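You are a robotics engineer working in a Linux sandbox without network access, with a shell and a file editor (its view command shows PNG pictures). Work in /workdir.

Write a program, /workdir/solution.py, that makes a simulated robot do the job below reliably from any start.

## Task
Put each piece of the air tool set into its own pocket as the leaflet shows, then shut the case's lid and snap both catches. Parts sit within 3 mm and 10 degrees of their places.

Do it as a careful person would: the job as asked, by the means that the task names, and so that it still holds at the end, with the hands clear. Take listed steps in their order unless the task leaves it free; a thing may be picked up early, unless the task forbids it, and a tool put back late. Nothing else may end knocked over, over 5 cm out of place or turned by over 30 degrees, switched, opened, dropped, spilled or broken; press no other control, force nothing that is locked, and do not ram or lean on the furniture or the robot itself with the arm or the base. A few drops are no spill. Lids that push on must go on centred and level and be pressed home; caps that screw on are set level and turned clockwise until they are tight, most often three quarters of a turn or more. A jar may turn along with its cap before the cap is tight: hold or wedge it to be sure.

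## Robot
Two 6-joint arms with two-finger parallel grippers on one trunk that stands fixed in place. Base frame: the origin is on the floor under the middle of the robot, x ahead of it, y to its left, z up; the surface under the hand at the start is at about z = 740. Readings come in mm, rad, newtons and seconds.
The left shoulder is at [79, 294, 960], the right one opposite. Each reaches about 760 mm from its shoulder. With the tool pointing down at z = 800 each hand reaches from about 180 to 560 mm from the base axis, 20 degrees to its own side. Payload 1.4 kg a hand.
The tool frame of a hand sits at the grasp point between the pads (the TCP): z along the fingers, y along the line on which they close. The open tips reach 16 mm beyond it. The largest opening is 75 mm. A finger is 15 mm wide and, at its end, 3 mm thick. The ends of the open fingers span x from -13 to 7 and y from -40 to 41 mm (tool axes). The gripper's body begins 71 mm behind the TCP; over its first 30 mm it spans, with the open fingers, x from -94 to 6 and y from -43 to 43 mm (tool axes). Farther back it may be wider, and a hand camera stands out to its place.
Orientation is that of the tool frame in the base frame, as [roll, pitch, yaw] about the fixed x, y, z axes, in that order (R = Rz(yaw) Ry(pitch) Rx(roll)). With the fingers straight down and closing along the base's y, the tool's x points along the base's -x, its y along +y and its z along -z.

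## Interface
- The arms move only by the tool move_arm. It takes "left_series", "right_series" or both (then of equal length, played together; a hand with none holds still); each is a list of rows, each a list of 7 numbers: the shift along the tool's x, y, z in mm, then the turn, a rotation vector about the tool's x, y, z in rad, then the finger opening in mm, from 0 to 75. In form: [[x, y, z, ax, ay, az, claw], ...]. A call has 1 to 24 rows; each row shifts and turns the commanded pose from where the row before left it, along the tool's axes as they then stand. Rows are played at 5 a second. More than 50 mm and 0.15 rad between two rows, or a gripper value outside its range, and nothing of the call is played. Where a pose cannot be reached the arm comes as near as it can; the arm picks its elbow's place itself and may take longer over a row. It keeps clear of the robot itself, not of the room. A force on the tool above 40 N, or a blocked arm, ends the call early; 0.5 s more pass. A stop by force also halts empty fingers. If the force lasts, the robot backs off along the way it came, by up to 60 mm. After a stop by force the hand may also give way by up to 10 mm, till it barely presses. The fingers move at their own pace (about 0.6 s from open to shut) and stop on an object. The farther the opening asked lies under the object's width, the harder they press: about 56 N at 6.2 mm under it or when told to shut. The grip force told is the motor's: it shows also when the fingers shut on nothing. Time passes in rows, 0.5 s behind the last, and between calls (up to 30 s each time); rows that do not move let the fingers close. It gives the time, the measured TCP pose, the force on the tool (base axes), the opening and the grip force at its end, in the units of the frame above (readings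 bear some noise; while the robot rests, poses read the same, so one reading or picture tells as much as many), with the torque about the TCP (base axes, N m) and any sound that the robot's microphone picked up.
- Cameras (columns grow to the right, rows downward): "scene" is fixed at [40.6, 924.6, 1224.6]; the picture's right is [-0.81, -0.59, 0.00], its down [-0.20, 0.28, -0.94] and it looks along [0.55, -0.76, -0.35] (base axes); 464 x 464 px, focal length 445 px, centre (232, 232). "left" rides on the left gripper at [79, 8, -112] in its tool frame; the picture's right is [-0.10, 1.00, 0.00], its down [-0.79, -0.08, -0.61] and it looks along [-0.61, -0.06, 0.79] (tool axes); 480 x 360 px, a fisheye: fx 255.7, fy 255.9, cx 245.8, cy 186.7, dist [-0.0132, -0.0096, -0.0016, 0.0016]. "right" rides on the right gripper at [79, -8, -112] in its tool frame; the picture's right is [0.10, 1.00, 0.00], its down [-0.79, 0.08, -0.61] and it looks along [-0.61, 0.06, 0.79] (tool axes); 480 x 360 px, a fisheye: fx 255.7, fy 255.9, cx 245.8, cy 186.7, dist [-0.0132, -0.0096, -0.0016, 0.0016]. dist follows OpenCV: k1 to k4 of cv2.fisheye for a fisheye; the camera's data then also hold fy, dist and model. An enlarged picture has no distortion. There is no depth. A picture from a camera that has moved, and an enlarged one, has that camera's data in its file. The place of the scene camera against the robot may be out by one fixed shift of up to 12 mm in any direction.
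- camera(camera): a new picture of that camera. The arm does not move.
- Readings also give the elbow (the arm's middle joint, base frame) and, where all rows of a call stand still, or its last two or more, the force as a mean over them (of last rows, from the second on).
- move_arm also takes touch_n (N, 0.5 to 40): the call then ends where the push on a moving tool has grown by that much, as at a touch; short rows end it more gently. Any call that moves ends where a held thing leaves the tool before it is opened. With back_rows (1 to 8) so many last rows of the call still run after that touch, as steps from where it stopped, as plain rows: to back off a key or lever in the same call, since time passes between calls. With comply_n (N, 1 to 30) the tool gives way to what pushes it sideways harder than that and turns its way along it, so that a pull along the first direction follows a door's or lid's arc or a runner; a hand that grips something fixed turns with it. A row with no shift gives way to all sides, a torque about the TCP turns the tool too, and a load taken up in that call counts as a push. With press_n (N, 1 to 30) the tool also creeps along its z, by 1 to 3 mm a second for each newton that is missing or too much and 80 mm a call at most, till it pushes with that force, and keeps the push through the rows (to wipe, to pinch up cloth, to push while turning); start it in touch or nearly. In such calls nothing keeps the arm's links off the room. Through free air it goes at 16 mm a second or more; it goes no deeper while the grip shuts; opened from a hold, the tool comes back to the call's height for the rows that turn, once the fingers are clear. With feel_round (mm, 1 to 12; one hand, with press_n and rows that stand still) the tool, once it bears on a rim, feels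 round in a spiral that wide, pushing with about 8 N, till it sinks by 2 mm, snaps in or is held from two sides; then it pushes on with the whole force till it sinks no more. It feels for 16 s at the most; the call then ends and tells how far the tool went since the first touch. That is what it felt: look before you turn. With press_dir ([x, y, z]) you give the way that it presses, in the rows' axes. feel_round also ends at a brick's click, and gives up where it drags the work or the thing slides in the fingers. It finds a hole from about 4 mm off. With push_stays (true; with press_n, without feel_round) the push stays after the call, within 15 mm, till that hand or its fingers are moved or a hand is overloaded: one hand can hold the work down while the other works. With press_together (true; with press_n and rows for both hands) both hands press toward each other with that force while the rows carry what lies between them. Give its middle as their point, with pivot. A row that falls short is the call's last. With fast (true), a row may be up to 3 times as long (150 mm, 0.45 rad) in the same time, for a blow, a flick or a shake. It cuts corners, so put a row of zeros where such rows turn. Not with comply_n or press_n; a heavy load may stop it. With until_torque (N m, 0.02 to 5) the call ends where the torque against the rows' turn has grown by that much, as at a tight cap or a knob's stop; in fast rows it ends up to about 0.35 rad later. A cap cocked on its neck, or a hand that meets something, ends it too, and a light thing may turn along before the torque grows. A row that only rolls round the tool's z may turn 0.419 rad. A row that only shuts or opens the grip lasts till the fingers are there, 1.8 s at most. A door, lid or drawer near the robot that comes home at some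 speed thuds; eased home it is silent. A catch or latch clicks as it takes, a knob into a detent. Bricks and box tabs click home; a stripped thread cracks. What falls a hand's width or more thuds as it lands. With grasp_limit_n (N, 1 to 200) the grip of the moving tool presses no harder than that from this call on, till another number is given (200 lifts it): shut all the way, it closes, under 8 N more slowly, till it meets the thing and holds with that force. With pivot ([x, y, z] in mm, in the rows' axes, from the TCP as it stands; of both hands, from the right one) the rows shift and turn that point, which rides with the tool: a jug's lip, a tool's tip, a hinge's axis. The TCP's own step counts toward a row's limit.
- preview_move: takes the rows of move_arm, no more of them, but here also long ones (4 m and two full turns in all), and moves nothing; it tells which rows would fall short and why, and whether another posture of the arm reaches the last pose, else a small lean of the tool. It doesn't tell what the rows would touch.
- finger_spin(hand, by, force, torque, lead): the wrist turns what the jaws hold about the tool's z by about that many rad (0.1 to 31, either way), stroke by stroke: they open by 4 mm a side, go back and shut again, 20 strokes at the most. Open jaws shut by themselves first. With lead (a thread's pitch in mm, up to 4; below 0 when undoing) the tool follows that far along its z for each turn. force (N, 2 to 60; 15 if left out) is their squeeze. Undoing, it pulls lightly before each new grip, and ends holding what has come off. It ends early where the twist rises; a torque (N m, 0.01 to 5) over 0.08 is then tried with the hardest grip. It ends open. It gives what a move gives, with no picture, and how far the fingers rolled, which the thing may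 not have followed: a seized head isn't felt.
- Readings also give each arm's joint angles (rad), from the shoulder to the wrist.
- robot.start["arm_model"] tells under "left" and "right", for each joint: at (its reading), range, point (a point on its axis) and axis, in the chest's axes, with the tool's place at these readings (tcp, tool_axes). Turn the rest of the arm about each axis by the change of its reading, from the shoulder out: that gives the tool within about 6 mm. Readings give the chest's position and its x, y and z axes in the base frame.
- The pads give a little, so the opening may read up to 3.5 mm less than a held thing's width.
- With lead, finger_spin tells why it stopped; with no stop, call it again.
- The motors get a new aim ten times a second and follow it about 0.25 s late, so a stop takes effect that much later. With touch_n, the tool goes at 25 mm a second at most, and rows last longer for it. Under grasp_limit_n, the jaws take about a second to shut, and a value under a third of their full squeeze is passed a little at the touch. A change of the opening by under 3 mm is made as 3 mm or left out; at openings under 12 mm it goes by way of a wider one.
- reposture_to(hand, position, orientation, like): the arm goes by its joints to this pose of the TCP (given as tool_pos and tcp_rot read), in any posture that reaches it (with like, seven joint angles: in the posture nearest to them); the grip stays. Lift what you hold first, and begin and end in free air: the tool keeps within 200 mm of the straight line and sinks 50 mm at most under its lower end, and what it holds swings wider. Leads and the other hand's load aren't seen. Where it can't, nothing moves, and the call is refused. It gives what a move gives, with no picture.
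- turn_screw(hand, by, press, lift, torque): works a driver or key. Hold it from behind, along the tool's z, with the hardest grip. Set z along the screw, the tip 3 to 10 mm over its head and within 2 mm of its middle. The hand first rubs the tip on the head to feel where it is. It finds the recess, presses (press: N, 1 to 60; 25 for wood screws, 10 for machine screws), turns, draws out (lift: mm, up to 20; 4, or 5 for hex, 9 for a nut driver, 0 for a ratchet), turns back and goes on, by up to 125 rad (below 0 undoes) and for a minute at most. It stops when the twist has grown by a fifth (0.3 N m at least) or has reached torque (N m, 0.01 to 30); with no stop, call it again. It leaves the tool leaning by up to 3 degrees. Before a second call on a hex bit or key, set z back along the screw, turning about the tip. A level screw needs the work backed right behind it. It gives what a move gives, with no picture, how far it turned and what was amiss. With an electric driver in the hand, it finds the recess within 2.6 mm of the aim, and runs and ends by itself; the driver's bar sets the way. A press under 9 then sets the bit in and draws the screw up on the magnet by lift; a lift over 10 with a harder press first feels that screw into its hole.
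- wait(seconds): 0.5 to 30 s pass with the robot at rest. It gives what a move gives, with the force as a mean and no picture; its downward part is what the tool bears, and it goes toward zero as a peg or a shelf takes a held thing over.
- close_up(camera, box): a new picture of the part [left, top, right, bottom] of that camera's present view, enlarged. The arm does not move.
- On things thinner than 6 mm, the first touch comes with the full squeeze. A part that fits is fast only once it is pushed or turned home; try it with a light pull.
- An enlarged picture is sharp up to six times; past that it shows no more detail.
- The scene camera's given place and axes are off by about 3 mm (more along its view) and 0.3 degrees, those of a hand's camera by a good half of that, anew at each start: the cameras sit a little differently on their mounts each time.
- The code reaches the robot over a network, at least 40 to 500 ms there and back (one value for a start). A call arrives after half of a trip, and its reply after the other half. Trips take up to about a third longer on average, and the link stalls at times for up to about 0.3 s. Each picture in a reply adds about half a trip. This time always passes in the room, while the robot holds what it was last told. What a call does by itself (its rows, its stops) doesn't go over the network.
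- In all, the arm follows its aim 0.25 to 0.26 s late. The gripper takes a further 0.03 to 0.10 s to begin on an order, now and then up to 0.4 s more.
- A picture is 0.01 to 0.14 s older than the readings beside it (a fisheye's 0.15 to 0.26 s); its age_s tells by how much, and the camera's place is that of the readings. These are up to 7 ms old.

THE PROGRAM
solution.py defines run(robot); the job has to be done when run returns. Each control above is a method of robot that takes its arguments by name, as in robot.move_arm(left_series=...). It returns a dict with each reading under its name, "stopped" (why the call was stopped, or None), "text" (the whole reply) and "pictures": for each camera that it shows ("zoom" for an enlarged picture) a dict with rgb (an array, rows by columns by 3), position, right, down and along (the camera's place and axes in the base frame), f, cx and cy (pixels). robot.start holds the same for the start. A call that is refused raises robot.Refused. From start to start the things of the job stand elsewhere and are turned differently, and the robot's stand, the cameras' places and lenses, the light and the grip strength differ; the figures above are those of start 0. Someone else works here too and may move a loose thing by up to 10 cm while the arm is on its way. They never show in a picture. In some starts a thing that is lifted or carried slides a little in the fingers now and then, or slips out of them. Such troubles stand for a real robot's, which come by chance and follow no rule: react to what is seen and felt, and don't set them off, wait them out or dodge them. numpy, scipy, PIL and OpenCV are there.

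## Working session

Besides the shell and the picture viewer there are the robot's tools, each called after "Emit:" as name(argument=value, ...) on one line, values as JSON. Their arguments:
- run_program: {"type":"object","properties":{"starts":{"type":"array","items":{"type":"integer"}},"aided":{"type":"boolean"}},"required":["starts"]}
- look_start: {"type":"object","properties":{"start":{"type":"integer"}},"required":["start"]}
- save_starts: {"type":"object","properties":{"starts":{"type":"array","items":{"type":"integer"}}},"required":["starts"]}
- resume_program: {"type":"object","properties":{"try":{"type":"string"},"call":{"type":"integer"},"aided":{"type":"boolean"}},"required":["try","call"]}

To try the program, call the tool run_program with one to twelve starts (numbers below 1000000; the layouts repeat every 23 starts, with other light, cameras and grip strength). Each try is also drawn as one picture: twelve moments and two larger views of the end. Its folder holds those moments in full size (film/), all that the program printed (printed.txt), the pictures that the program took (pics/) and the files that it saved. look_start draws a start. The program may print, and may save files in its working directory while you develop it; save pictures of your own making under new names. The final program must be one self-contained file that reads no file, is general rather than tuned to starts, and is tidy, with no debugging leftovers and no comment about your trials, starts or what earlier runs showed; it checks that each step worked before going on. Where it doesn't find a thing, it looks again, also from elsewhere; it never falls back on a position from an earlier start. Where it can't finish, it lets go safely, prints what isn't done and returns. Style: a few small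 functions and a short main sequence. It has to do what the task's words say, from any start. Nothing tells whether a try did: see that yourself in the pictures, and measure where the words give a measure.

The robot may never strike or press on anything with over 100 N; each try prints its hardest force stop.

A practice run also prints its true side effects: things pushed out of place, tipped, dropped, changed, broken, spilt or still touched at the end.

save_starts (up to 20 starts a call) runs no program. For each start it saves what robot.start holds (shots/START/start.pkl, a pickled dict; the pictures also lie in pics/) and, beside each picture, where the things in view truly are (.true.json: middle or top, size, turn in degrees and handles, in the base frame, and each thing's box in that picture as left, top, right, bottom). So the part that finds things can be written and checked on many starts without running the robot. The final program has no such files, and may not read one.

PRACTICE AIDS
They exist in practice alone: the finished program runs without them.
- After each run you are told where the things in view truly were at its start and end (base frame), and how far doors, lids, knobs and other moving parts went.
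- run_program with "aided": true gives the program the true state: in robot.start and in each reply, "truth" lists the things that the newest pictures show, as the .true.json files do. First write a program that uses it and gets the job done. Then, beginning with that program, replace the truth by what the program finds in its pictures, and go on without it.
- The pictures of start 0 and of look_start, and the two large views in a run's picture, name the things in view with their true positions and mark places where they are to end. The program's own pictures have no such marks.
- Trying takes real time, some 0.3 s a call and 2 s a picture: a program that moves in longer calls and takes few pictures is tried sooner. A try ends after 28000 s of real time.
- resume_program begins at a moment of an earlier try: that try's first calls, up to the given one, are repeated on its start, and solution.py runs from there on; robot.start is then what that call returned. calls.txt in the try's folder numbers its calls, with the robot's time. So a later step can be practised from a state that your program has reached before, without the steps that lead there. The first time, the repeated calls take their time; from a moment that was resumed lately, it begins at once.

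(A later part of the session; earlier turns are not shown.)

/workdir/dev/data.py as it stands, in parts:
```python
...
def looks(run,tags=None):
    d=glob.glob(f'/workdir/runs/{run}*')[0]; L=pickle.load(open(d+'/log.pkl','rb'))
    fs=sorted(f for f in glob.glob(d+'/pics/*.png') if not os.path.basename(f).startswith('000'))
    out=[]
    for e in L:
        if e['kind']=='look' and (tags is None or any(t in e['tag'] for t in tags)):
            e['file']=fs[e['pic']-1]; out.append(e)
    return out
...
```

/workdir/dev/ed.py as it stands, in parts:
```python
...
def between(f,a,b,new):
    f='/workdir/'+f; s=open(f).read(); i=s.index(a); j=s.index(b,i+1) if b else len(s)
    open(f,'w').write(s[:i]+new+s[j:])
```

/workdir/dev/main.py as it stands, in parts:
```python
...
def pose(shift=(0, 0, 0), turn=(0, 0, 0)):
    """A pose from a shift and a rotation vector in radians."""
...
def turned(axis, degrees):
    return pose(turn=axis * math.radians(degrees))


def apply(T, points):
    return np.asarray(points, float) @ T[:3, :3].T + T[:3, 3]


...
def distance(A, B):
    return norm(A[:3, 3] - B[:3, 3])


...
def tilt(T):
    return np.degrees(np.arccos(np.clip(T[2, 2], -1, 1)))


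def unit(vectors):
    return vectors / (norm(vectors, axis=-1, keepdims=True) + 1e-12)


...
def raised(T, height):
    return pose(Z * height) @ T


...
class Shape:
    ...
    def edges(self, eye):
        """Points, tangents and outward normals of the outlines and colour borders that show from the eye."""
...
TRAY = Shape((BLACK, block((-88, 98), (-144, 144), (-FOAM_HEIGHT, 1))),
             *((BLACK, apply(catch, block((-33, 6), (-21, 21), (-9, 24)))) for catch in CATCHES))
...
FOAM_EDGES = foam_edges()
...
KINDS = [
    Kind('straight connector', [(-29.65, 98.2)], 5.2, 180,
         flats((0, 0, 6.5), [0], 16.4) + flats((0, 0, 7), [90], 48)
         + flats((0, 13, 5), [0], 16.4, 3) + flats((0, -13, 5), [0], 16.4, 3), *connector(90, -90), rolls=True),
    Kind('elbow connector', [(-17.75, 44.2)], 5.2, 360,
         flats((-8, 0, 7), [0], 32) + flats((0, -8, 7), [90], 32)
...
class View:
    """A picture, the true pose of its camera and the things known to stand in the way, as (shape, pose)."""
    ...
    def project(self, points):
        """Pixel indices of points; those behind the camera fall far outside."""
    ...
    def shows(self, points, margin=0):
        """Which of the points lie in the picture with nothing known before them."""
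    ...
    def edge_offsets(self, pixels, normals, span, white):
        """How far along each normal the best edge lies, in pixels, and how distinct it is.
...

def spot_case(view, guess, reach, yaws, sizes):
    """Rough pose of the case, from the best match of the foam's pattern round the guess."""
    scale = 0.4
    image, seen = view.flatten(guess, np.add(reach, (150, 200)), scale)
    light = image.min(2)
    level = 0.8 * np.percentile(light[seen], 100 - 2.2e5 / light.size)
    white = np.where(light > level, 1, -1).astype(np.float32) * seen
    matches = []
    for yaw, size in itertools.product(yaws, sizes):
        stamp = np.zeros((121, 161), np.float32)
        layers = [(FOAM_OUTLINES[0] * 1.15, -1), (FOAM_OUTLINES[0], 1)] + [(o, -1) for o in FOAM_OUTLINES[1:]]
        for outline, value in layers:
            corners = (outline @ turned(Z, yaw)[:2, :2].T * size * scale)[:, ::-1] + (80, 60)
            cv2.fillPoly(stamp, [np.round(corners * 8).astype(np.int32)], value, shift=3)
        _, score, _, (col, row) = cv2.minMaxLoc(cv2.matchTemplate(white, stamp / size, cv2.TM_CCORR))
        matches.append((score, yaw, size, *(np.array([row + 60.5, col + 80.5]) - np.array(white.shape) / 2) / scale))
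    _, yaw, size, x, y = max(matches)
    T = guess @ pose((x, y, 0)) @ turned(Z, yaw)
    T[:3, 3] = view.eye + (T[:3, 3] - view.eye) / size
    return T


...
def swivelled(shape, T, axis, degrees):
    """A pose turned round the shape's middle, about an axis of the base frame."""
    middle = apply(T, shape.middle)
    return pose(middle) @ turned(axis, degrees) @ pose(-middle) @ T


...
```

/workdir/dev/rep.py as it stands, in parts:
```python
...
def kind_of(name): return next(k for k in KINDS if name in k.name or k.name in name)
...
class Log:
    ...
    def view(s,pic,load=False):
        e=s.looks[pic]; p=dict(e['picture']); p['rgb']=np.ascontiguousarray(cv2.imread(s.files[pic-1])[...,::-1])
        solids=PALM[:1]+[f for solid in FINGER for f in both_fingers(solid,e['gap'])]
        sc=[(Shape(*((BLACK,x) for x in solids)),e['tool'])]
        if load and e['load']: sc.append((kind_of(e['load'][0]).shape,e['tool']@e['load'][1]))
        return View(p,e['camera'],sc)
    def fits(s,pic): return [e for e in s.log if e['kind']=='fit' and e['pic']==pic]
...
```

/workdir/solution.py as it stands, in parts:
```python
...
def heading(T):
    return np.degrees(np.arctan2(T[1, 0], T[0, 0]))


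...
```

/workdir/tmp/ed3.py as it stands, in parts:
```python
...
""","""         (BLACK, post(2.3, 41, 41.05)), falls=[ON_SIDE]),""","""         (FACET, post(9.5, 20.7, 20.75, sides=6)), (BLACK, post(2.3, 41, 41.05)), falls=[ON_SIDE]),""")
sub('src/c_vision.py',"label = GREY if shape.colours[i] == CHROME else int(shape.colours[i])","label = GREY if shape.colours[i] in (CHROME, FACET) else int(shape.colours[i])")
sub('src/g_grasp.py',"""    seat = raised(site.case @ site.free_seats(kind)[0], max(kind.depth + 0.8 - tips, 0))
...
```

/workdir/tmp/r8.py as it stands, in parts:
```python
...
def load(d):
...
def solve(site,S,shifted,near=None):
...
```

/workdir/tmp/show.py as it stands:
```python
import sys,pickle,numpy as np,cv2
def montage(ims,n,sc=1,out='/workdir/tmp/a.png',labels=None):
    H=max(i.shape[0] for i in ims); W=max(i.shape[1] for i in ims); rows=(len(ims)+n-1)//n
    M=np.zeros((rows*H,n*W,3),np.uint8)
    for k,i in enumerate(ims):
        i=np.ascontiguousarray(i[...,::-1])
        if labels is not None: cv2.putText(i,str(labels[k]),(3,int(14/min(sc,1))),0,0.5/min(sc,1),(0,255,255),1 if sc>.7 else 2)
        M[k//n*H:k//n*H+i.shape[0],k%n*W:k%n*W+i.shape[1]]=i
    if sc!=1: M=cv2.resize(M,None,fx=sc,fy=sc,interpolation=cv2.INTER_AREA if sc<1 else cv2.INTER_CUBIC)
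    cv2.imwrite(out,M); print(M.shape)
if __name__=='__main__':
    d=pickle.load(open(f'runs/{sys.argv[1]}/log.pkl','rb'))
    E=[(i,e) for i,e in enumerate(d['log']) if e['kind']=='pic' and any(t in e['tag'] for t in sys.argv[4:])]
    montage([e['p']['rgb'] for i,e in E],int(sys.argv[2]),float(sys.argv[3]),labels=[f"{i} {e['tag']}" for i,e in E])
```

View /workdir/tmp/a.png

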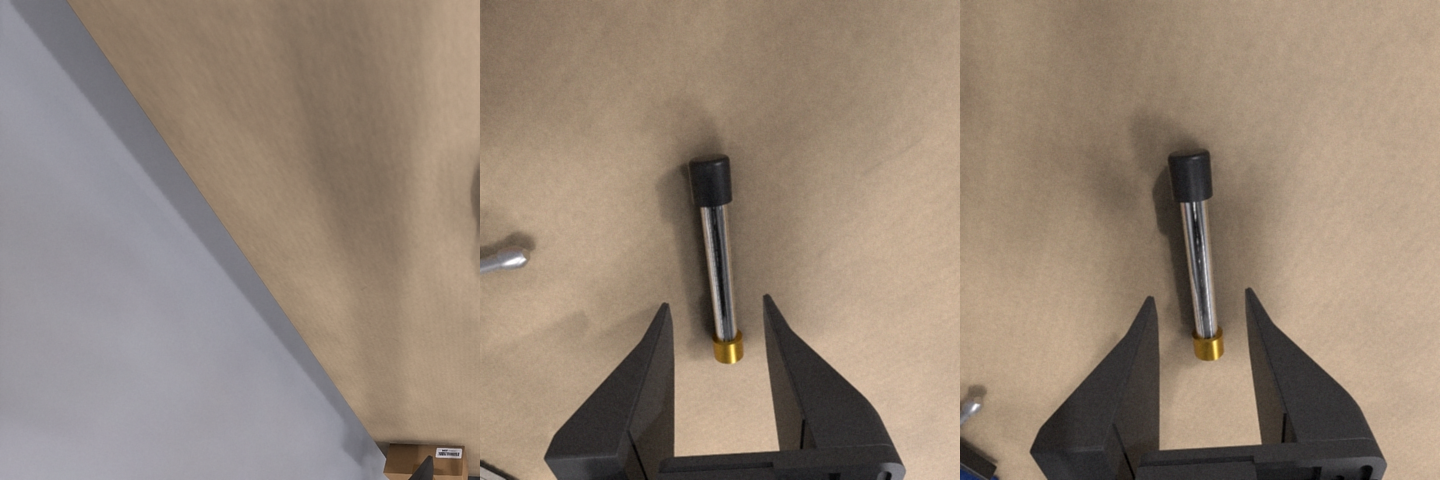

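```bash
cd /workdir; cat > tmp/z8.py <<'EOF'
from rep import *
L=Log('061_start91')
for p in (40,67,71,75):
    for e in L.fits(p):
        if e['name']=='tire chuck': print(p,e['caller'],round(e['met'],2),round(heading(e['T'])),e['T'][:3,3])
EOF
./py tmp/z8.py; grep -n "track(\|shows_seated\|confirm(\|review(\|inspect(\|judge(\|fit(" solution.py | cut -c1-170; cat dev/ed.py; sed -n 985,1060p solution.py
```

```text
40 identify 0.67 149 [521.3 383.9 737.7]
67 <genexpr> 0.84 149 [522.4 386.7 732.8]
67 <genexpr> 0.84 149 [522.4 386.7 732.8]
67 identify 0.78 -31 [520.2 383.  737.7]
67 <genexpr> 0.0 -31 [520.6 383.6 736.3]
67 <genexpr> 0.0 -31 [520.2 383.1 737.8]
71 <genexpr> 0.85 120 [443.2 415.4 733.8]
71 <genexpr> 0.84 120 [443.1 415.4 733.9]
71 identify 0.79 -60 [439.4 413.3 738.5]
71 <genexpr> 0.0 -60 [440.2 413.7 737.3]
71 <genexpr> 0.17 -61 [440.6 407.2 738.4]
75 <genexpr> 0.82 120 [443.  415.5 733.7]
75 <genexpr> 0.82 120 [443.  415.5 733.7]
75 identify 0.77 -59 [439.5 413.5 738.1]
75 <genexpr> 0.0 -60 [439.9 413.9 737.2]
75 <genexpr> 0.22 -57 [443.4 407.7 734.3]
458:def fit(view, shape, guess, slack, spans=(2.5, 1.5, 1, 0.7, 0.5), yaw=0):
512:    return fit(view, None, guess, (20, 20, 20, 6, 6, 6), spans)
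606:def track(view, part):
611:    return max((fit(view, shape, guess, slack, SPANS) for guess in guesses), key=lambda entry: entry[1])
656:            seen, met = fit(view, kind.shape, T, (5, 5, 2, 0.3, 0.3, 10 if kind.period else 0.3))
697:        seen, met = fit(view, shape, T, (3, 3, 3, 5, 5, 5), SPANS)
731:def shows_seated(view, part, case):
735:    seen, met = fit(view, part.kind.shape, part.pose, slack, (2, 1.2, 0.8, 0.5))
1234:    seen, met = fit(View(view.picture, view.camera), backs, arm.tool, (3, 3, 3, 0.05, 0.05, 0.05), (5, *SPANS))
1352:    T, met = track(view, part)
1358:        T = max((T, met), track(view, Part(kind, anew)), key=lambda entry: entry[1])[0]
1376:        case, met = fit(view, None, site.case @ pose(shift), (5, 5, 5, 1, 1, 1), (5, 3, 2, 1, 0.7, 0.5))
1405:def judge(site, views, kind, spot):
1409:        if norm(part.middle - spot) < 30 and np.mean([shows_seated(view, part, site.case) for view in views]) > 0.63:
1423:def inspect(site, kind, spot):
1428:    return bool(views) and judge(site, views, kind, spot)
1453:            if any(inspect(site, kind, spot) for spot in suspects(site, view, kind, centre, 130)):
1458:def confirm(site, arm, part):
1462:    if shows_seated(look_among(site, arm, part.middle, part.kind.radius + 50), part, site.case) > 0.6:
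1467:def review(site):
1472:                confirm(site, arm, part)
1630:        yield fit(view, kind.shape, guess, (0.7, 3, 3, 2, 0.3, 4 if kind.period else 0.1), SPANS, across)
1639:        met = fit(bare, shape, held, [0.12] * 6, (1, 0.5))[1]
1640:        slid = fit(bare, shape, held, (0.12, 0.12, 3, 2, 0.3, 0.3), SPANS, heading(inv(arm.grip) @ turned(Z, 90)))
1657:    seen, met = track(look_at_part(site, arm, part, 20), part)
1800:    seen, met = max((fit(view, TAB_AND_RIM, lid @ pose(shift), (2, 2, 1, 0.5, 0.5, 1.5), (4, *SPANS))
1943:            return confirm(site, arm, part)
2022:        steps = [lambda: inspect(site, kind, last), lambda: hunt(site, kind, [last, *near[:4]]),
2023:                 lambda: any(inspect(site, kind, spot) for spot in foam if norm(spot - last) < 200),
2080:    review(site)
def sub(f,*pairs):
    f='/workdir/'+f; s=open(f).read()
    for a,b in zip(pairs[::2],pairs[1::2]):
        assert s.count(a)==1,(f,a,s.count(a)); s=s.replace(a,b)
    open(f,'w').write(s)
def between(f,a,b,new):
    f='/workdir/'+f; s=open(f).read(); i=s.index(a); j=s.index(b,i+1) if b else len(s)
    open(f,'w').write(s[:i]+new+s[j:])

    def other(self, arm):
        return self.arms[arm is self.arms[0]]

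    def free_arms(self):
        return [arm for arm in self.arms if arm is not self.holder]

    def nearest_arm(self, point):
        return min(self.free_arms(), key=lambda arm: norm(arm.base - point))

    def counts(self):
        """How many of each kind are still to lie about."""
        taken = [part.kind for part in self.packed + [arm.load for arm in self.arms] if part]
        return {kind: len(kind.seats) - taken.count(kind) for kind in KINDS}

    def missing(self, kind):
        return self.counts()[kind] - sum(part.kind is kind for part in self.loose)

    def free_seats(self, kind):
        taken = [part.seat for part in self.packed if part.kind is kind]
        return [seat for seat in kind.seats if all(distance(seat, other) > 9 for other in taken)]

    def floor(self, point):
        """The height of the table or the foam below a point."""
        x, y, _ = apply(inv(self.case), point)
        return self.case[2, 3] if -90 < x < 100 and abs(y) < 146 else TABLE

    def on_case(self, part):
        return not part.stands and self.floor(part.middle) > TABLE

    def move_case(self, case):
        self.case = case
        for part in self.packed:
            part.pose = case @ part.seat

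    def supposing(self, drawn, **changes):
        """A copy to plan with, in which the case is drawn that far."""
        case = self.case if drawn == self.drawn else self.home @ pose(X * -drawn)
        packed = [replace(part, pose=case @ part.seat) for part in self.packed]
        return replace(self, case=case, drawn=drawn, steep=self.steep or drawn > 0, packed=packed, **changes)

    def tab_pose(self, angle):
        """The tool pose that pinches the ends of the lid's tab, so that it can pivot between the pads."""
        shut = np.interp(self.case[0, 3], (400, 490), (-12, -50))       # steep near the robot's body
        shut = max(shut, -20) if self.steep else shut
        pitch = np.interp(angle, (0, 15, 70, LID_OPEN), (shut, shut - 8, -70, -78))
        tab = apply(self.case @ lid_frame(angle), TAB) + self.tab_miss * angle / LID_OPEN
        return hand(tab, heading(self.case), pitch) @ pose((1, 0, -10.5))

    def boxes(self, arm, skip=()):
        """What an arm has to keep off, as (inverse pose, middle, half size). skip holds parts, 'table', 'idle arm'."""
        near = arm.inverse(hand((320, 100 * arm.sign, 790), 0, -35))
        body = arm.forward(near) @ inv(arm.reading(near))       # the robot guards it by its readings
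        lid, other = self.case @ lid_frame(self.lid), self.other(arm)
        boxes = [*((body, *box) for box in BODY), (self.case, (-87, -142, -FOAM_HEIGHT), (96, 142, 0)),
                 (lid, LID.low, LID.high), (lid, (-199, -26, 11), (-177, 26, 19))]
        boxes += [(self.case @ catch, *box) for catch in CATCHES
                  for box in (((-33, -16, 0), (0, 16, 24)), ((-6, -21, -9), (6, 21, 6)))]
        if 'table' not in skip:
            boxes += [(pose(), (-999, -999, 0), (1999, 999, TABLE))]
        if 'idle arm' not in skip or other is self.holder:
            q = other.inverse(self.tab_pose(self.lid)) if other is self.holder else other.q
            elbow, wrist, tool = other.frames(q)
            boxes += [(elbow, (-60, -50, -50), (290, 50, 105)), (wrist, (-50, -45, -115), (100, 45, 45)),
                      (tool, (-100, -55, -200), (105, 55, -60)), (tool, (-60, -50, -60), (8, 50, 16))]
        for part in self.loose + self.packed:
            if part not in skip:
                boxes += [(part.pose, *box) for box in part.kind.boxes]
        frames, lows, highs = map(np.array, zip(*boxes))
        return inv(frames), (lows + highs) / 2, (highs - lows) / 2


def gap_to(boxes, points, radii=0):
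    """The least distance from balls to boxes; below zero where they overlap."""
    frames, middles, halves = boxes
    centre = (points.min(0) + points.max(0)) / 2
```

```bash
cd /workdir; cp -r src tmp/src_064; cp dev/main.py tmp/main_old.py; cat > tmp/ed5.py <<'EOF'
from ed import *
between('src/c_vision.py','def fit(view, shape, guess','def spot_case','''def edges_near(view, shape, T, span):
    """The edges that show near those of a posed shape, as (miss, weights, bounds), or None if there are too few.

    miss gives how far a pose is off each of them, in mm; within its bound an edge counts as met.
    """
    points, tangents, normals = shape.edges(apply(inv(T), view.eye)) if shape else FOAM_EDGES
    shown = view.shows(apply(T, points + normals), 4) & view.shows(apply(T, points - normals), 4)
    if shown.sum() < 25:
        return None
    points, tangents, normals = points[shown], tangents[shown], normals[shown]
    pixels, ahead, beside = (view.project(apply(T, points + way * 0.1)) for way in (0, tangents, normals))
    across = unit(ahead - pixels)[:, ::-1] * (1, -1)
    across *= np.sign(np.sum(across * (beside - pixels), 1))[:, None]
    scale = np.median(norm(beside - pixels, axis=1)) * 10
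    offsets, weights = view.edge_offsets(pixels, across, max(span * scale, 1.5), white=not shape)
    miss = lambda T: (np.sum((view.project(apply(T, points)) - pixels) * across, 1) - offsets) / scale
    return miss, weights, np.full(len(points), 0.3 + 0.6 / scale)


def fit(view, shape, guess, slack, spans=(2.5, 1.5, 1, 0.7, 0.5), yaw=0, others=()):
    """Refine the pose of a shape (None for the foam) on its edges; gives the pose and the share of edges met.

    slack is how far the guess may be off, in mm and degrees: along and about its own axes, turned by yaw.
    others are further views that the pose has to suit.
    """
    centre = pose(shape.middle if shape else (0, 0, 0)) @ turned(Z, yaw)
    slack = np.r_[slack[:3], np.radians(slack[3:])]
    moved = lambda x: guess @ centre @ pose(x[:3] * slack[:3], x[3:] * slack[3:]) @ inv(centre)
    x, met = np.zeros(6), 0.0
    for span in spans:
        found = [edges for each in (view, *others) if (edges := edges_near(each, shape, moved(x), span))]
        if not found:
            return moved(x), 0.0
        misses, weights, bounds = zip(*found)
        weights, bounds = np.concatenate(weights), np.concatenate(bounds)
        miss = lambda x: np.concatenate([each(moved(x)) for each in misses])
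        slopes = np.array([(miss(x + 0.01 * axis) - miss(x)) / 0.01 for axis in np.eye(6)]).T
        for _ in range(4):
            errors = miss(x)
            trust = slopes.T * weights / (1 + (3 * errors / span) ** 2) * 1500 / len(weights)
            x = x - np.linalg.solve(trust @ slopes + np.eye(6), trust @ errors + x)
        met = np.mean(weights * (abs(miss(x)) < bounds))
    return moved(x), met


''')
EOF
./py tmp/ed5.py; python3 build.py; cat > tmp/z9.py <<'EOF'
# gather multi-view samples in the case's frame: inspections (3 views) and confirm+review pairs
from rep import *
import collections
S=[]
for d in sorted(glob.glob('runs/0[56]*')):
    if not os.path.exists(d+'/log.pkl'): continue
    try: L=Log(d[5:])
    except Exception as e: continue
    if L.dir!='/workdir/'+d: continue
    fits=collections.defaultdict(list)
    for e in L.log:
        if e['kind']=='fit': fits[e['pic']].append(e)
    def cam(p):
        c=[e for e in fits[p] if e['name']=='case' and e['met']>0.4]
        return inv(c[0]['T'])@L.looks[p]['camera'] if c and p in L.looks and L.looks[p]['tag']=='look_among' else None
    groups=collections.defaultdict(list)
    for p in sorted(fits):
        es=[e for e in fits[p] if e['caller']=='shows_seated']
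        if not es or cam(p) is None: continue
        e=es[0]; k=kind_of(e['name']); case=[x for x in fits[p] if x['name']=='case'][0]['guess']
        seat=inv(case)@e['guess']; mid=apply(e['guess'],k.shape.middle)
        ts=[t for t in L.looks[p]['truth'] or [] if k.name in t['name']]
        if not ts: continue
        t=min(ts,key=lambda t:norm(np.array(t['centre'])-mid))
        if norm(np.array(t['centre'])-mid)>15: continue
        nominal=min(k.seats,key=lambda s:distance(s,seat))
        seat=nominal@turned(Z,round(heading(seat)/k.period)*k.period if k.period else 0)
        rev=k.name=='tire chuck' and abs(t['yaw']+90)>90
        rec=dict(run=d[5:],name=k.name,seat=seat,z=t['centre'][2],rev=rev)
        if len(es)>=3 and all(cam(q) is not None for q in (p-2,p-1)):
            S.append(dict(rec,pics=[p-2,p-1,p],cams=[cam(q) for q in (p-2,p-1,p)],mets=[x['met'] for x in es[:3]]))
        elif len(es)==1: groups[k.name,tuple(nominal[:2,3]),t['centre'][2]>np.round(764.2+apply(nominal,k.shape.middle)[2])+1].append((p,rec,e['met']))
    for g in groups.values():
        if len(g)>=2: S.append(dict(g[-1][1],pics=[g[0][0],g[-1][0]],cams=[cam(g[0][0]),cam(g[-1][0])],mets=[g[0][2],g[-1][2]]))
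pickle.dump(S,open('tmp/multi.pkl','wb')); print(collections.Counter((s['name'],len(s['pics']),s['z']) for s in S))
EOF
./py tmp/z9.py; nproc
```

```text
2155 lines
Counter({('steel nipple', 2, 774.0): 152, ('hex reducer', 2, 772.0): 101, ('quick coupler', 2, 770.0): 100, ('elbow connector', 2, 767.0): 51, ('tee connector', 2, 767.0): 49, ('dial gauge', 2, 766.0): 49, ('tire chuck', 2, 768.0): 48, ('tape roll', 2, 767.0): 48, ('blow gun', 2, 766.0): 46, ('straight connector', 2, 768.0): 35, ('steel nipple', 3, 774.0): 23, ('straight connector', 2, 767.0): 15, ('tire chuck', 3, 768.0): 6, ('blow gun', 3, 766.0): 4, ('tire chuck', 3, 770.0): 4, ('quick coupler', 3, 770.0): 4, ('elbow connector', 3, 767.0): 3, ('steel nipple', 3, 772.0): 3, ('tire chuck', 2, 770.0): 2, ('steel nipple', 3, 775.0): 1, ('steel nipple', 3, 778.0): 1, ('tape roll', 3, 767.0): 1, ('straight connector', 3, 767.0): 1, ('dial gauge', 3, 771.0): 1, ('tire chuck', 3, 771.0): 1, ('tire chuck', 2, 771.0): 1, ('dial gauge', 3, 766.0): 1})
2
```

```bash
cd /workdir; cat > tmp/z10.py <<'EOF'
from rep import *
import collections,time
S=pickle.load(open('tmp/multi.pkl','rb')); logs={}; R=[]
def views_of(s):
    global logs
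    if s['run'] not in logs: logs={s['run']:Log(s['run'])}
    L=logs[s['run']]; out=[]; k=kind_of(s['name'])
    for p,c in zip(s['pics'],s['cams']):
        v=L.view(p); M=c@inv(v.camera)
        # the parts that are packed by then hide some of the edges
        tr=L.looks[p]['truth'] or []; case=inv(M); sc=[]
        for kk in KINDS:
            for seat in kk.seats:
                if kk is k and distance(seat,s['seat'])<1: continue
                if any(kk.name in t['name'] and norm(np.array(t['centre'])-apply(case@seat,kk.shape.middle))<16 for t in tr): sc.append((kk.shape,seat))
        out.append(View(v.picture,c,[(sh,M@T) for sh,T in v.screens]+sc+[(TRAY,pose())]))
    return out
def measure(views,kind,seat,props=True):
    shape=kind.shape; guesses=[seat]
    half=(shape.high-shape.low)/2
    if props: guesses+=[raised(swivelled(shape,seat,axis,np.degrees(way*kind.depth/2/h)),kind.depth/2) for axis,h in ((X,half[1]),(Y,half[0])) if h>20 for way in (1,-1)]
    slack=(1.5,1.5,1.5,2,0.01 if kind.rolls else 2,1.5 if kind.period else 0.01)
    return [fit(views[0],shape,g,slack,(2,1.2,0.8,0.5),others=views[1:]) for g in guesses]
if __name__=='__main__':
    t0=time.time()
    for s in S:
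        k=kind_of(s['name']); vs=views_of(s); f=measure(vs,k,s['seat']); T,met=max(f,key=lambda e:e[1])
        mid=apply(s['seat'],k.shape.middle); rays=[unit(mid-v.eye) for v in vs]
        base=max(np.degrees(np.arccos(np.clip(a@b,-1,1))) for a in rays for b in rays)
        R.append(dict(s,met=met,met0=f[0][1],d=apply(T,k.shape.middle)-mid,tilt=tilt(T),base=base,d0=apply(f[0][0],k.shape.middle)-mid))
    pickle.dump(R,open('tmp/multi_r.pkl','wb')); print(time.time()-t0)
    for k in KINDS:
        zs=np.median([r['z'] for r in R if r['name']==k.name]); good=[r for r in R if r['name']==k.name and abs(r['z']-zs)<1.1]
        dz=np.array([r['d'][2] for r in good]); print(k.name,len(good),'dz',np.percentile(dz,[0,5,50,95,100]),'dxy max',round(max(norm(r['d'][:2]) for r in good),1),'tilt',np.percentile([r['tilt'] for r in good],[50,95,100]),'met',np.percentile([100*r['met'] for r in good],[0,5,50]))
        for r in R:
            if r['name']==k.name and (abs(r['z']-zs)>1.1 or abs(r['d'][2])>1.3 or r['met']<0.62): print('   ',r['run'],r['pics'],'z',r['z'],'rev',r['rev'],'met %.2f/%.2f'%(r['met'],r['met0']),r['d'],'tilt %.1f base %.0f'%(r['tilt'],r['base']),np.round(r['mets'],2).tolist())
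EOF
./py tmp/z10.py
```

```text
181.6383376121521
straight connector 51 dz [-5.2 -0.7  0.3  1.7  2.7] dxy max 4.1 tilt [0.7 3.9 6.5] met [73.1 76.7 94. ]
    053_start75 [47, 160] z 767.0 rev False met 0.96/0.96 [-1.2  0.2  1.6] tilt 2.5 base 8 [0.9599999785423279, 0.9300000071525574]
    053_start85 [47, 174] z 768.0 rev False met 0.94/0.94 [0.2 0.6 1.8] tilt 1.0 base 26 [0.9200000166893005, 0.9100000262260437]
    053_start88 [47, 194] z 768.0 rev False met 0.95/0.95 [-1.2 -0.8  1.5] tilt 1.0 base 14 [0.9800000190734863, 0.9100000262260437]
    055_start42 [45, 154] z 768.0 rev False met 0.73/0.73 [ 4.1 -0.8 -5.2] tilt 0.3 base 12 [0.9599999785423279, 0.9399999976158142]
    055_start62 [47, 234] z 767.0 rev False met 0.73/0.65 [0.6 0.5 2.3] tilt 6.5 base 26 [0.5600000023841858, 0.9800000190734863]
    061_start72 [47, 175] z 768.0 rev False met 0.86/0.85 [-0.6 -0.1  1.6] tilt 2.7 base 31 [0.800000011920929, 0.9300000071525574]
    063_start108 [47, 161] z 767.0 rev False met 0.83/0.81 [0.6 0.2 2.7] tilt 4.6 base 28 [0.699999988079071, 0.9300000071525574]
    063_start93 [46, 178] z 767.0 rev False met 0.78/0.74 [-0.4  0.  -1.5] tilt 5.3 base 5 [0.9900000095367432, 0.949999988079071]
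elbow connector 54 dz [-2.7 -0.7  0.6  1.2  2.3] dxy max 2.2 tilt [0.9 3.5 7.5] met [71.5 81.2 92.5]
    053_start88 [57, 195] z 767.0 rev False met 0.92/0.92 [-0.8 -0.   2.3] tilt 1.6 base 29 [0.8799999952316284, 0.9599999785423279]
    063_start111 [51, 166] z 767.0 rev False met 0.96/0.96 [0.4 0.2 1.6] tilt 1.1 base 28 [0.9300000071525574, 0.9599999785423279]
    063_start93 [54, 179] z 767.0 rev False met 0.94/0.94 [ 1.  -0.2 -2.7] tilt 0.5 base 30 [0.949999988079071, 0.8999999761581421]
tee connector 49 dz [-0.2  0.2  0.5  0.7  2.1] dxy max 1.6 tilt [1.  1.6 3.2] met [80.8 87.  93.1]
    053_start88 [63, 196] z 767.0 rev False met 0.87/0.87 [-1.6  0.2  2.1] tilt 1.7 base 22 [0.9200000166893005, 0.949999988079071]
tire chuck 54 dz [-1.7 -0.2  0.6  2.5  4. ] dxy max 2.3 tilt [0.6 1.7 4.4] met [62.7 78.1 90.5]
    051_start52 [70, 215] z 768.0 rev False met 0.84/0.84 [-1.4  1.8  1.3] tilt 0.9 base 21 [0.7400000095367432, 0.8899999856948853]
    051_start59 [101, 199] z 768.0 rev False met 0.63/0.46 [ 1.4 -0.3  2.6] tilt 1.8 base 82 [0.5799999833106995, 0.7699999809265137]
    051_start61 [65, 164] z 770.0 rev False met 0.75/0.75 [-0.3  0.3 -1.9] tilt 0.7 base 24 [0.6200000047683716, 0.8899999856948853]
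    053_start71 [65, 155] z 768.0 rev False met 0.92/0.92 [-0.4  0.7  2.9] tilt 1.6 base 21 [0.9399999976158142, 1.0]
    053_start74 [69, 171] z 768.0 rev False met 0.87/0.87 [-0.5  0.6  1.5] tilt 1.3 base 20 [0.8799999952316284, 0.9700000286102295]
    053_start85 [80, 177] z 768.0 rev False met 0.70/0.69 [0.7 1.1 4. ] tilt 4.4 base 16 [0.7200000286102295, 0.7200000286102295]
    055_start27 [71, 72, 73] z 770.0 rev False met 0.87/0.72 [-1.7  1.4  2.4] tilt 3.1 base 61 [0.6600000262260437, 0.75, 0.5699999928474426]
    055_start27 [70, 193] z 770.0 rev False met 0.62/0.62 [ 0.5 -0.4 -2.6] tilt 0.9 base 26 [0.5799999833106995, 0.8399999737739563]
    055_start36 [120, 121, 122] z 770.0 rev False met 0.83/0.74 [ 0.4 -2.   2.9] tilt 2.2 base 61 [0.6600000262260437, 0.47999998927116394, 0.6899999976158142]
    055_start38 [65, 150] z 768.0 rev False met 0.80/0.80 [-0.4  0.9 -1.7] tilt 2.1 base 23 [0.6200000047683716, 0.9399999976158142]
    055_start43 [70, 167] z 768.0 rev False met 0.90/0.90 [-0.4  1.4  1.9] tilt 1.3 base 19 [0.7599999904632568, 0.9700000286102295]
    055_start62 [145, 237] z 768.0 rev False met 0.82/0.82 [0.4 1.4 1.7] tilt 1.5 base 16 [0.8399999737739563, 0.9200000166893005]
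    055_start70 [68, 169] z 768.0 rev False met 0.93/0.93 [0.  0.9 1.4] tilt 0.8 base 25 [0.7799999713897705, 0.9900000095367432]
    061_start71 [69, 155] z 768.0 rev False met 0.95/0.95 [0.9 1.1 2.3] tilt 1.6 base 22 [0.9599999785423279, 0.8500000238418579]
    061_start72 [68, 178] z 768.0 rev False met 0.87/0.87 [-1.4  1.5  1.3] tilt 1.0 base 21 [0.550000011920929, 0.9100000262260437]
    061_start74 [73, 174] z 768.0 rev False met 0.95/0.88 [-0.4  0.6  2.4] tilt 1.5 base 20 [0.9200000166893005, 0.9599999785423279]
    061_start79 [69, 160] z 768.0 rev False met 0.82/0.82 [-1.6  1.6  1.6] tilt 1.1 base 18 [0.6399999856948853, 0.8199999928474426]
    061_start80 [71, 178] z 768.0 rev False met 0.86/0.85 [-0.2 -0.1  2.2] tilt 1.5 base 28 [0.8899999856948853, 0.9599999785423279]
    061_start91 [82, 83, 84] z 770.0 rev True met 0.70/0.57 [1.  0.8 2.2] tilt 3.8 base 61 [0.699999988079071, 0.6299999952316284, 0.6200000047683716]
    061_start91 [190, 191, 192] z 771.0 rev True met 0.52/0.48 [-1.2  1.1  2.8] tilt 3.9 base 61 [0.5699999928474426, 0.5099999904632568, 0.44999998807907104]
    061_start91 [209, 210, 211] z 770.0 rev True met 0.68/0.56 [1.5 1.  2.5] tilt 3.5 base 61 [0.6700000166893005, 0.5, 0.6299999952316284]
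    061_start91 [81, 179] z 771.0 rev True met 0.56/0.54 [0.1 0.2 0.5] tilt 3.7 base 29 [0.5400000214576721, 0.5099999904632568]
blow gun 50 dz [-0.2 -0.   0.9  2.7  3.4] dxy max 3.3 tilt [1.3 4.1 5.6] met [70.5 74.1 81.6]
    051_start50 [87, 197] z 766.0 rev False met 0.80/0.80 [-2.   0.1  2.6] tilt 2.1 base 4 [0.6899999976158142, 0.6499999761581421]
    053_start84 [81, 179] z 766.0 rev False met 0.83/0.81 [-0.5  0.3  2.8] tilt 5.3 base 9 [0.6800000071525574, 0.6800000071525574]
    053_start85 [88, 178] z 766.0 rev False met 0.92/0.90 [-0.6  1.   3.4] tilt 5.5 base 1 [0.7799999713897705, 0.8100000023841858]
    053_start90 [89, 244] z 766.0 rev False met 0.86/0.86 [-2.8  1.7  2. ] tilt 0.8 base 19 [0.8700000047683716, 0.800000011920929]
    055_start31 [106, 183] z 766.0 rev False met 0.87/0.87 [-1.  -0.1  1.4] tilt 2.2 base 9 [0.8799999952316284, 0.5600000023841858]
    055_start43 [76, 168] z 766.0 rev False met 0.78/0.78 [-1.6  0.5  1.6] tilt 2.1 base 3 [0.6399999856948853, 0.8199999928474426]
    061_start79 [89, 161] z 766.0 rev False met 0.86/0.86 [-0.8  1.3  1.8] tilt 2.6 base 3 [0.8899999856948853, 0.6200000047683716]
    061_start87 [81, 165] z 766.0 rev False met 0.86/0.86 [-1.1  1.7  1.4] tilt 0.8 base 3 [0.8199999928474426, 0.75]
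    061_start91 [94, 199] z 766.0 rev False met 0.84/0.84 [-2.   0.9  1.4] tilt 1.5 base 13 [0.8899999856948853, 0.5699999928474426]
    063_start105 [93, 183] z 766.0 rev False met 0.83/0.83 [-1.4 -0.   1.5] tilt 1.2 base 12 [0.8899999856948853, 0.6499999761581421]
    063_start106 [77, 200] z 766.0 rev False met 0.81/0.81 [-1.9  0.5  2.2] tilt 2.4 base 7 [0.7900000214576721, 0.6899999976158142]
    063_start109 [80, 171] z 766.0 rev False met 0.81/0.78 [-0.8  0.1  3.1] tilt 5.6 base 4 [0.8999999761581421, 0.7099999785423279]
    063_start96 [75, 147] z 766.0 rev False met 0.81/0.81 [-1.6  1.2  1.4] tilt 1.2 base 4 [0.8399999737739563, 0.7699999809265137]
steel nipple 176 dz [-1.4 -0.7  0.3  1.3  2.4] dxy max 1.9 tilt [0.5 1.2 2. ] met [29.4 64.  75.4]
    051_start50 [131, 132, 133] z 775.0 rev False met 0.29/0.29 [-0.8 -0.3 -1. ] tilt 0.9 base 63 [0.2199999988079071, 0.23000000417232513, 0.33000001311302185]
    051_start50 [130, 200] z 774.0 rev False met 0.45/0.45 [-0.7  0.5 -0.3] tilt 1.3 base 37 [0.3199999928474426, 0.5600000023841858]
    051_start67 [130, 188] z 774.0 rev False met 0.82/0.82 [ 0.5 -0.5  1.4] tilt 0.3 base 25 [0.7300000190734863, 0.8600000143051147]
    053_start72 [112, 184] z 774.0 rev False met 0.80/0.80 [-0.4  0.4  1.4] tilt 1.3 base 9 [0.8199999928474426, 0.800000011920929]
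    053_start84 [87, 88, 89] z 778.0 rev False met 0.21/0.21 [0.1 0.4 0.3] tilt 1.3 base 62 [0.30000001192092896, 0.23000000417232513, 0.1899999976158142]
    053_start86 [96, 174] z 774.0 rev False met 0.78/0.78 [-0.6 -1.   1.5] tilt 0.2 base 29 [0.7400000095367432, 0.8500000238418579]
    055_start29 [109, 110, 111] z 772.0 rev False met 0.25/0.25 [ 0.1 -0.4  0.4] tilt 0.9 base 63 [0.12999999523162842, 0.4300000071525574, 0.3199999928474426]
    055_start42 [102, 161] z 774.0 rev False met 0.59/0.59 [ 0.3  0.1 -0.4] tilt 0.2 base 65 [0.800000011920929, 0.5099999904632568]
    055_start44 [105, 203] z 774.0 rev False met 0.80/0.80 [-0.4  0.3  2.4] tilt 0.4 base 17 [0.6600000262260437, 0.699999988079071]
    055_start63 [101, 174] z 774.0 rev False met 0.84/0.84 [-0.9 -1.   1.8] tilt 1.1 base 10 [0.7599999904632568, 0.8299999833106995]
    055_start70 [96, 172] z 774.0 rev False met 0.70/0.70 [-0.2  0.9 -1.4] tilt 0.5 base 37 [0.6800000071525574, 0.9399999976158142]
    055_start70 [103, 173] z 774.0 rev False met 0.77/0.77 [-1.2 -0.9  1.4] tilt 0.2 base 7 [0.7900000214576721, 0.8199999928474426]
    060_start29 [1, 2, 3] z 772.0 rev False met 0.23/0.23 [ 0.2 -0.4  0.3] tilt 1.0 base 63 [0.12999999523162842, 0.27000001072883606, 0.3199999928474426]
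    060_start29 [8, 9, 10] z 772.0 rev False met 0.21/0.21 [ 0.3 -0.4 -0.2] tilt 0.5 base 64 [0.2199999988079071, 0.2800000011920929, 0.3100000023841858]
    063_start111 [85, 171] z 774.0 rev False met 0.79/0.79 [-0.2 -0.6  1.4] tilt 0.2 base 28 [0.7099999785423279, 0.8600000143051147]
    063_start93 [96, 184] z 774.0 rev False met 0.55/0.55 [-0.5  0.  -0.2] tilt 0.4 base 3 [0.7200000286102295, 0.8600000143051147]
    063_start93 [103, 185] z 774.0 rev False met 0.55/0.55 [-1.3 -1.4  1.6] tilt 1.1 base 10 [0.5600000023841858, 0.6499999761581421]
tape roll 49 dz [-2.7 -0.6  0.1  0.6  2.5] dxy max 3.6 tilt [1.8 2.6 2.8] met [67.  74.2 95.8]
    053_start90 [178, 248] z 767.0 rev False met 0.71/0.71 [-2.8 -0.4  2.5] tilt 2.6 base 12 [0.9700000286102295, 0.8299999833106995]
    055_start42 [108, 162] z 767.0 rev False met 0.74/0.74 [ 3.5  0.8 -2.7] tilt 0.1 base 14 [0.949999988079071, 0.8799999952316284]
dial gauge 50 dz [-1.3 -1.1 -0.7 -0.1  0.3] dxy max 1.8 tilt [0.7 1.2 1.2] met [80.1 88.  94.1]
    061_start78 [143, 144, 145] z 771.0 rev False met 0.58/0.46 [ 1.1 -0.7  3.8] tilt 7.7 base 62 [0.46000000834465027, 0.44999998807907104, 0.49000000953674316]
hex reducer 101 dz [-1.2 -0.7 -0.   0.8  1.3] dxy max 1.5 tilt [0.7 1.6 2.9] met [71.4 92.1 98.2]
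    055_start44 [133, 207] z 772.0 rev False met 0.98/0.98 [-1.3  0.6  1.3] tilt 0.8 base 7 [1.0, 0.9900000095367432]
quick coupler 104 dz [-1.9 -1.5 -0.6  0.4  0.9] dxy max 1.4 tilt [1.  1.6 5.1] met [67.7 72.1 79.7]
    051_start52 [211, 225] z 770.0 rev False met 0.86/0.86 [-0.5 -0.6 -1.4] tilt 0.5 base 15 [0.8100000023841858, 0.8199999928474426]
    051_start59 [195, 209] z 770.0 rev False met 0.81/0.81 [-0.5 -0.4 -1.9] tilt 0.8 base 21 [0.7099999785423279, 0.8199999928474426]
    053_start72 [177, 191] z 770.0 rev False met 0.73/0.73 [ 0.6 -0.5 -1.5] tilt 1.3 base 18 [0.6200000047683716, 0.7900000214576721]
    053_start86 [167, 181] z 770.0 rev False met 0.86/0.86 [ 0.  -0.7 -1.6] tilt 1.1 base 8 [0.8100000023841858, 0.8600000143051147]
    055_start36 [215, 232] z 770.0 rev False met 0.68/0.68 [-0.8  0.2 -1.5] tilt 1.0 base 18 [0.5799999833106995, 0.7099999785423279]
    061_start72 [171, 188] z 770.0 rev False met 0.72/0.72 [-0.2 -0.9 -1.4] tilt 0.8 base 19 [0.6000000238418579, 0.8100000023841858]
    061_start80 [165, 187] z 770.0 rev False met 0.80/0.80 [-0.4 -0.2 -1.4] tilt 1.0 base 6 [0.7799999713897705, 0.8600000143051147]
    061_start80 [174, 188] z 770.0 rev False met 0.90/0.90 [ 0.5 -0.8 -1.7] tilt 1.1 base 15 [0.8100000023841858, 0.9200000166893005]
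    061_start91 [175, 208] z 770.0 rev False met 0.75/0.75 [-0.4 -0.6 -1.4] tilt 0.2 base 17 [0.7799999713897705, 0.7300000190734863]
    063_start105 [178, 192] z 770.0 rev False met 0.74/0.74 [-0.7 -0.4 -1.8] tilt 0.9 base 21 [0.6600000262260437, 0.7599999904632568]
    063_start106 [195, 209] z 770.0 rev False met 0.81/0.81 [-0.2 -0.8 -1.3] tilt 0.5 base 16 [0.7300000190734863, 0.7799999713897705]
    063_start98 [156, 170] z 770.0 rev False met 0.87/0.87 [ 0.1 -0.9 -1.6] tilt 1.0 base 14 [0.8199999928474426, 0.8700000047683716]
```

```bash
cd /workdir; cat > tmp/z11.py <<'EOF'
from z10 import *
for s in sorted((s for s in S if len(s['pics'])==3),key=lambda s:s['name']):
    k=kind_of(s['name']); vs=views_of(s); f=measure(vs,k,s['seat']); T,met=max(f,key=lambda e:e[1])
    mv=apply(T,k.shape.points)-apply(s['seat'],k.shape.points)
    print(k.name[:9],s['run'],s['z'],'met %.2f/%.2f'%(met,f[0][1]),apply(T,k.shape.middle)-apply(s['seat'],k.shape.middle),'tilt %.1f rise %.1f'%(tilt(T),mv[:,2].max()),'old %.2f'%np.mean(s['mets']))
EOF
./py tmp/z11.py
```

```text
blow gun 051_start61 766.0 met 0.83/0.83 [-1.5  0.3  0.3] tilt 0.8 rise 1.1 old 0.81
blow gun 055_start31 766.0 met 0.84/0.84 [-0.5 -0.2  0.1] tilt 0.6 rise 0.7 old 0.82
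blow gun 055_start38 766.0 met 0.84/0.84 [-0.9  0.2  0.2] tilt 0.6 rise 0.8 old 0.79
blow gun 061_start91 766.0 met 0.85/0.85 [-1.6  1.1  0.2] tilt 0.6 rise 1.0 old 0.84
dial gaug 061_start78 771.0 met 0.58/0.46 [ 1.1 -0.7  3.8] tilt 7.7 rise 8.7 old 0.47
dial gaug 063_start109 766.0 met 0.95/0.95 [-0.5 -1.3 -0.7] tilt 0.2 rise -0.6 old 0.88
elbow con 053_start74 767.0 met 0.91/0.91 [1.4 1.6 0.5] tilt 0.9 rise 0.9 old 0.71
elbow con 055_start43 767.0 met 0.93/0.93 [ 1.6 -0.9  0.6] tilt 0.6 rise 0.8 old 0.79
elbow con 063_start107 767.0 met 0.87/0.87 [1.2 1.7 0.3] tilt 1.1 rise 0.7 old 0.88
quick cou 055_start36 770.0 met 0.74/0.74 [-1.4 -0.1 -0.5] tilt 0.9 rise -0.3 old 0.74
quick cou 055_start42 770.0 met 0.75/0.75 [-0.2  0.2 -0.5] tilt 1.4 rise -0.2 old 0.72
quick cou 061_start72 770.0 met 0.75/0.75 [-0.5 -1.2 -0.6] tilt 0.6 rise -0.4 old 0.78
quick cou 063_start93 770.0 met 0.77/0.77 [ 0.3  0.6 -0.5] tilt 1.5 rise -0.2 old 0.77
steel nip 051_start46 774.0 met 0.75/0.75 [-0.7  0.3  0.1] tilt 0.4 rise 0.1 old 0.71
steel nip 051_start50 775.0 met 0.29/0.29 [-0.8 -0.3 -1. ] tilt 0.9 rise -0.9 old 0.26
steel nip 051_start50 774.0 met 0.72/0.72 [-1.1  0.1  0.6] tilt 0.5 rise 0.6 old 0.76
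steel nip 051_start50 774.0 met 0.68/0.68 [-1.   0.1  0.4] tilt 0.7 rise 0.5 old 0.71
steel nip 053_start72 774.0 met 0.68/0.68 [-0.3 -0.8  0.2] tilt 0.5 rise 0.3 old 0.83
steel nip 053_start72 774.0 met 0.74/0.74 [0.4 0.8 0.4] tilt 0.5 rise 0.5 old 0.72
steel nip 053_start75 774.0 met 0.70/0.70 [0.2 0.7 0.4] tilt 0.2 rise 0.4 old 0.85
steel nip 053_start76 774.0 met 0.64/0.64 [0.3 0.7 0.2] tilt 0.3 rise 0.2 old 0.77
steel nip 053_start84 778.0 met 0.21/0.21 [0.1 0.4 0.3] tilt 1.3 rise 0.5 old 0.24
steel nip 053_start84 774.0 met 0.69/0.69 [-0.4 -0.8  0.1] tilt 0.4 rise 0.2 old 0.83
steel nip 053_start84 774.0 met 0.70/0.70 [-0.2 -0.9  0.2] tilt 0.3 rise 0.2 old 0.82
steel nip 053_start86 774.0 met 0.76/0.76 [ 0.7 -0.4  0.4] tilt 0.1 rise 0.4 old 0.84
steel nip 053_start90 774.0 met 0.70/0.70 [0.2 0.6 0.1] tilt 0.9 rise 0.2 old 0.65
steel nip 053_start90 774.0 met 0.70/0.70 [ 0.2 -0.2  0.4] tilt 0.2 rise 0.4 old 0.78
steel nip 055_start29 772.0 met 0.25/0.25 [ 0.1 -0.4  0.4] tilt 0.9 rise 0.5 old 0.29
steel nip 055_start31 774.0 met 0.66/0.66 [-0.7  0.2  0.3] tilt 0.3 rise 0.3 old 0.79
steel nip 055_start36 774.0 met 0.72/0.72 [-1.  -0.2  0.5] tilt 0.4 rise 0.6 old 0.74
steel nip 055_start36 774.0 met 0.68/0.68 [ 0.1 -0.4  0.5] tilt 0.8 rise 0.6 old 0.70
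steel nip 055_start38 774.0 met 0.70/0.70 [-0.5 -0.4  0.2] tilt 0.4 rise 0.3 old 0.81
steel nip 055_start38 774.0 met 0.74/0.74 [-0.  -0.8  0.2] tilt 0.3 rise 0.3 old 0.87
steel nip 055_start42 774.0 met 0.69/0.69 [0.3 0.2 0.5] tilt 0.7 rise 0.7 old 0.72
steel nip 055_start42 774.0 met 0.66/0.66 [ 0.2 -0.3  0.4] tilt 0.9 rise 0.6 old 0.67
steel nip 060_start29 772.0 met 0.23/0.23 [ 0.2 -0.4  0.3] tilt 1.0 rise 0.4 old 0.24
steel nip 060_start29 772.0 met 0.21/0.21 [ 0.3 -0.4 -0.2] tilt 0.5 rise -0.1 old 0.27
steel nip 061_start76 774.0 met 0.63/0.63 [-0.7  0.9  0.3] tilt 0.0 rise 0.3 old 0.63
steel nip 061_start76 774.0 met 0.62/0.62 [-0.7  0.9  0.3] tilt 0.1 rise 0.3 old 0.61
steel nip 061_start76 774.0 met 0.65/0.65 [-0.7  0.9  0.2] tilt 0.2 rise 0.3 old 0.65
steel nip 063_start93 774.0 met 0.68/0.68 [-0.2 -0.7  0.4] tilt 0.2 rise 0.4 old 0.69
straight  055_start62 767.0 met 0.96/0.96 [1.3 0.5 0.3] tilt 0.7 rise 0.6 old 0.95
tape roll 053_start85 767.0 met 0.99/0.97 [-0.2 -0.8 -0.1] tilt 1.3 rise 0.5 old 0.93
tire chuc 051_start53 768.0 met 0.93/0.93 [-1.5  0.3  0.3] tilt 0.3 rise 0.6 old 0.90
tire chuc 051_start59 768.0 met 0.88/0.65 [ 2.2 -0.3  0. ] tilt 0.6 rise 0.6 old 0.75
tire chuc 053_start84 768.0 met 0.83/0.83 [-0.9  1.3 -0. ] tilt 0.3 rise 0.3 old 0.81
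tire chuc 055_start27 770.0 met 0.87/0.72 [-1.7  1.4  2.4] tilt 3.1 rise 5.4 old 0.66
tire chuc 055_start29 768.0 met 0.90/0.90 [-1.3  0.9  0.3] tilt 0.3 rise 0.6 old 0.85
tire chuc 055_start36 770.0 met 0.83/0.74 [ 0.4 -2.   2.9] tilt 2.2 rise 5.1 old 0.61
tire chuc 061_start72 768.0 met 0.84/0.84 [-1.3  1.4  0. ] tilt 0.5 rise 0.5 old 0.83
tire chuc 061_start91 770.0 met 0.70/0.57 [1.  0.8 2.2] tilt 3.8 rise 5.8 old 0.65
tire chuc 061_start91 771.0 met 0.52/0.48 [-1.2  1.1  2.8] tilt 3.9 rise 6.5 old 0.51
tire chuc 061_start91 770.0 met 0.68/0.56 [1.5 1.  2.5] tilt 3.5 rise 5.8 old 0.60
tire chuc 063_start105 768.0 met 0.94/0.94 [-0.7  1.2  0.2] tilt 0.3 rise 0.5 old 0.93
```

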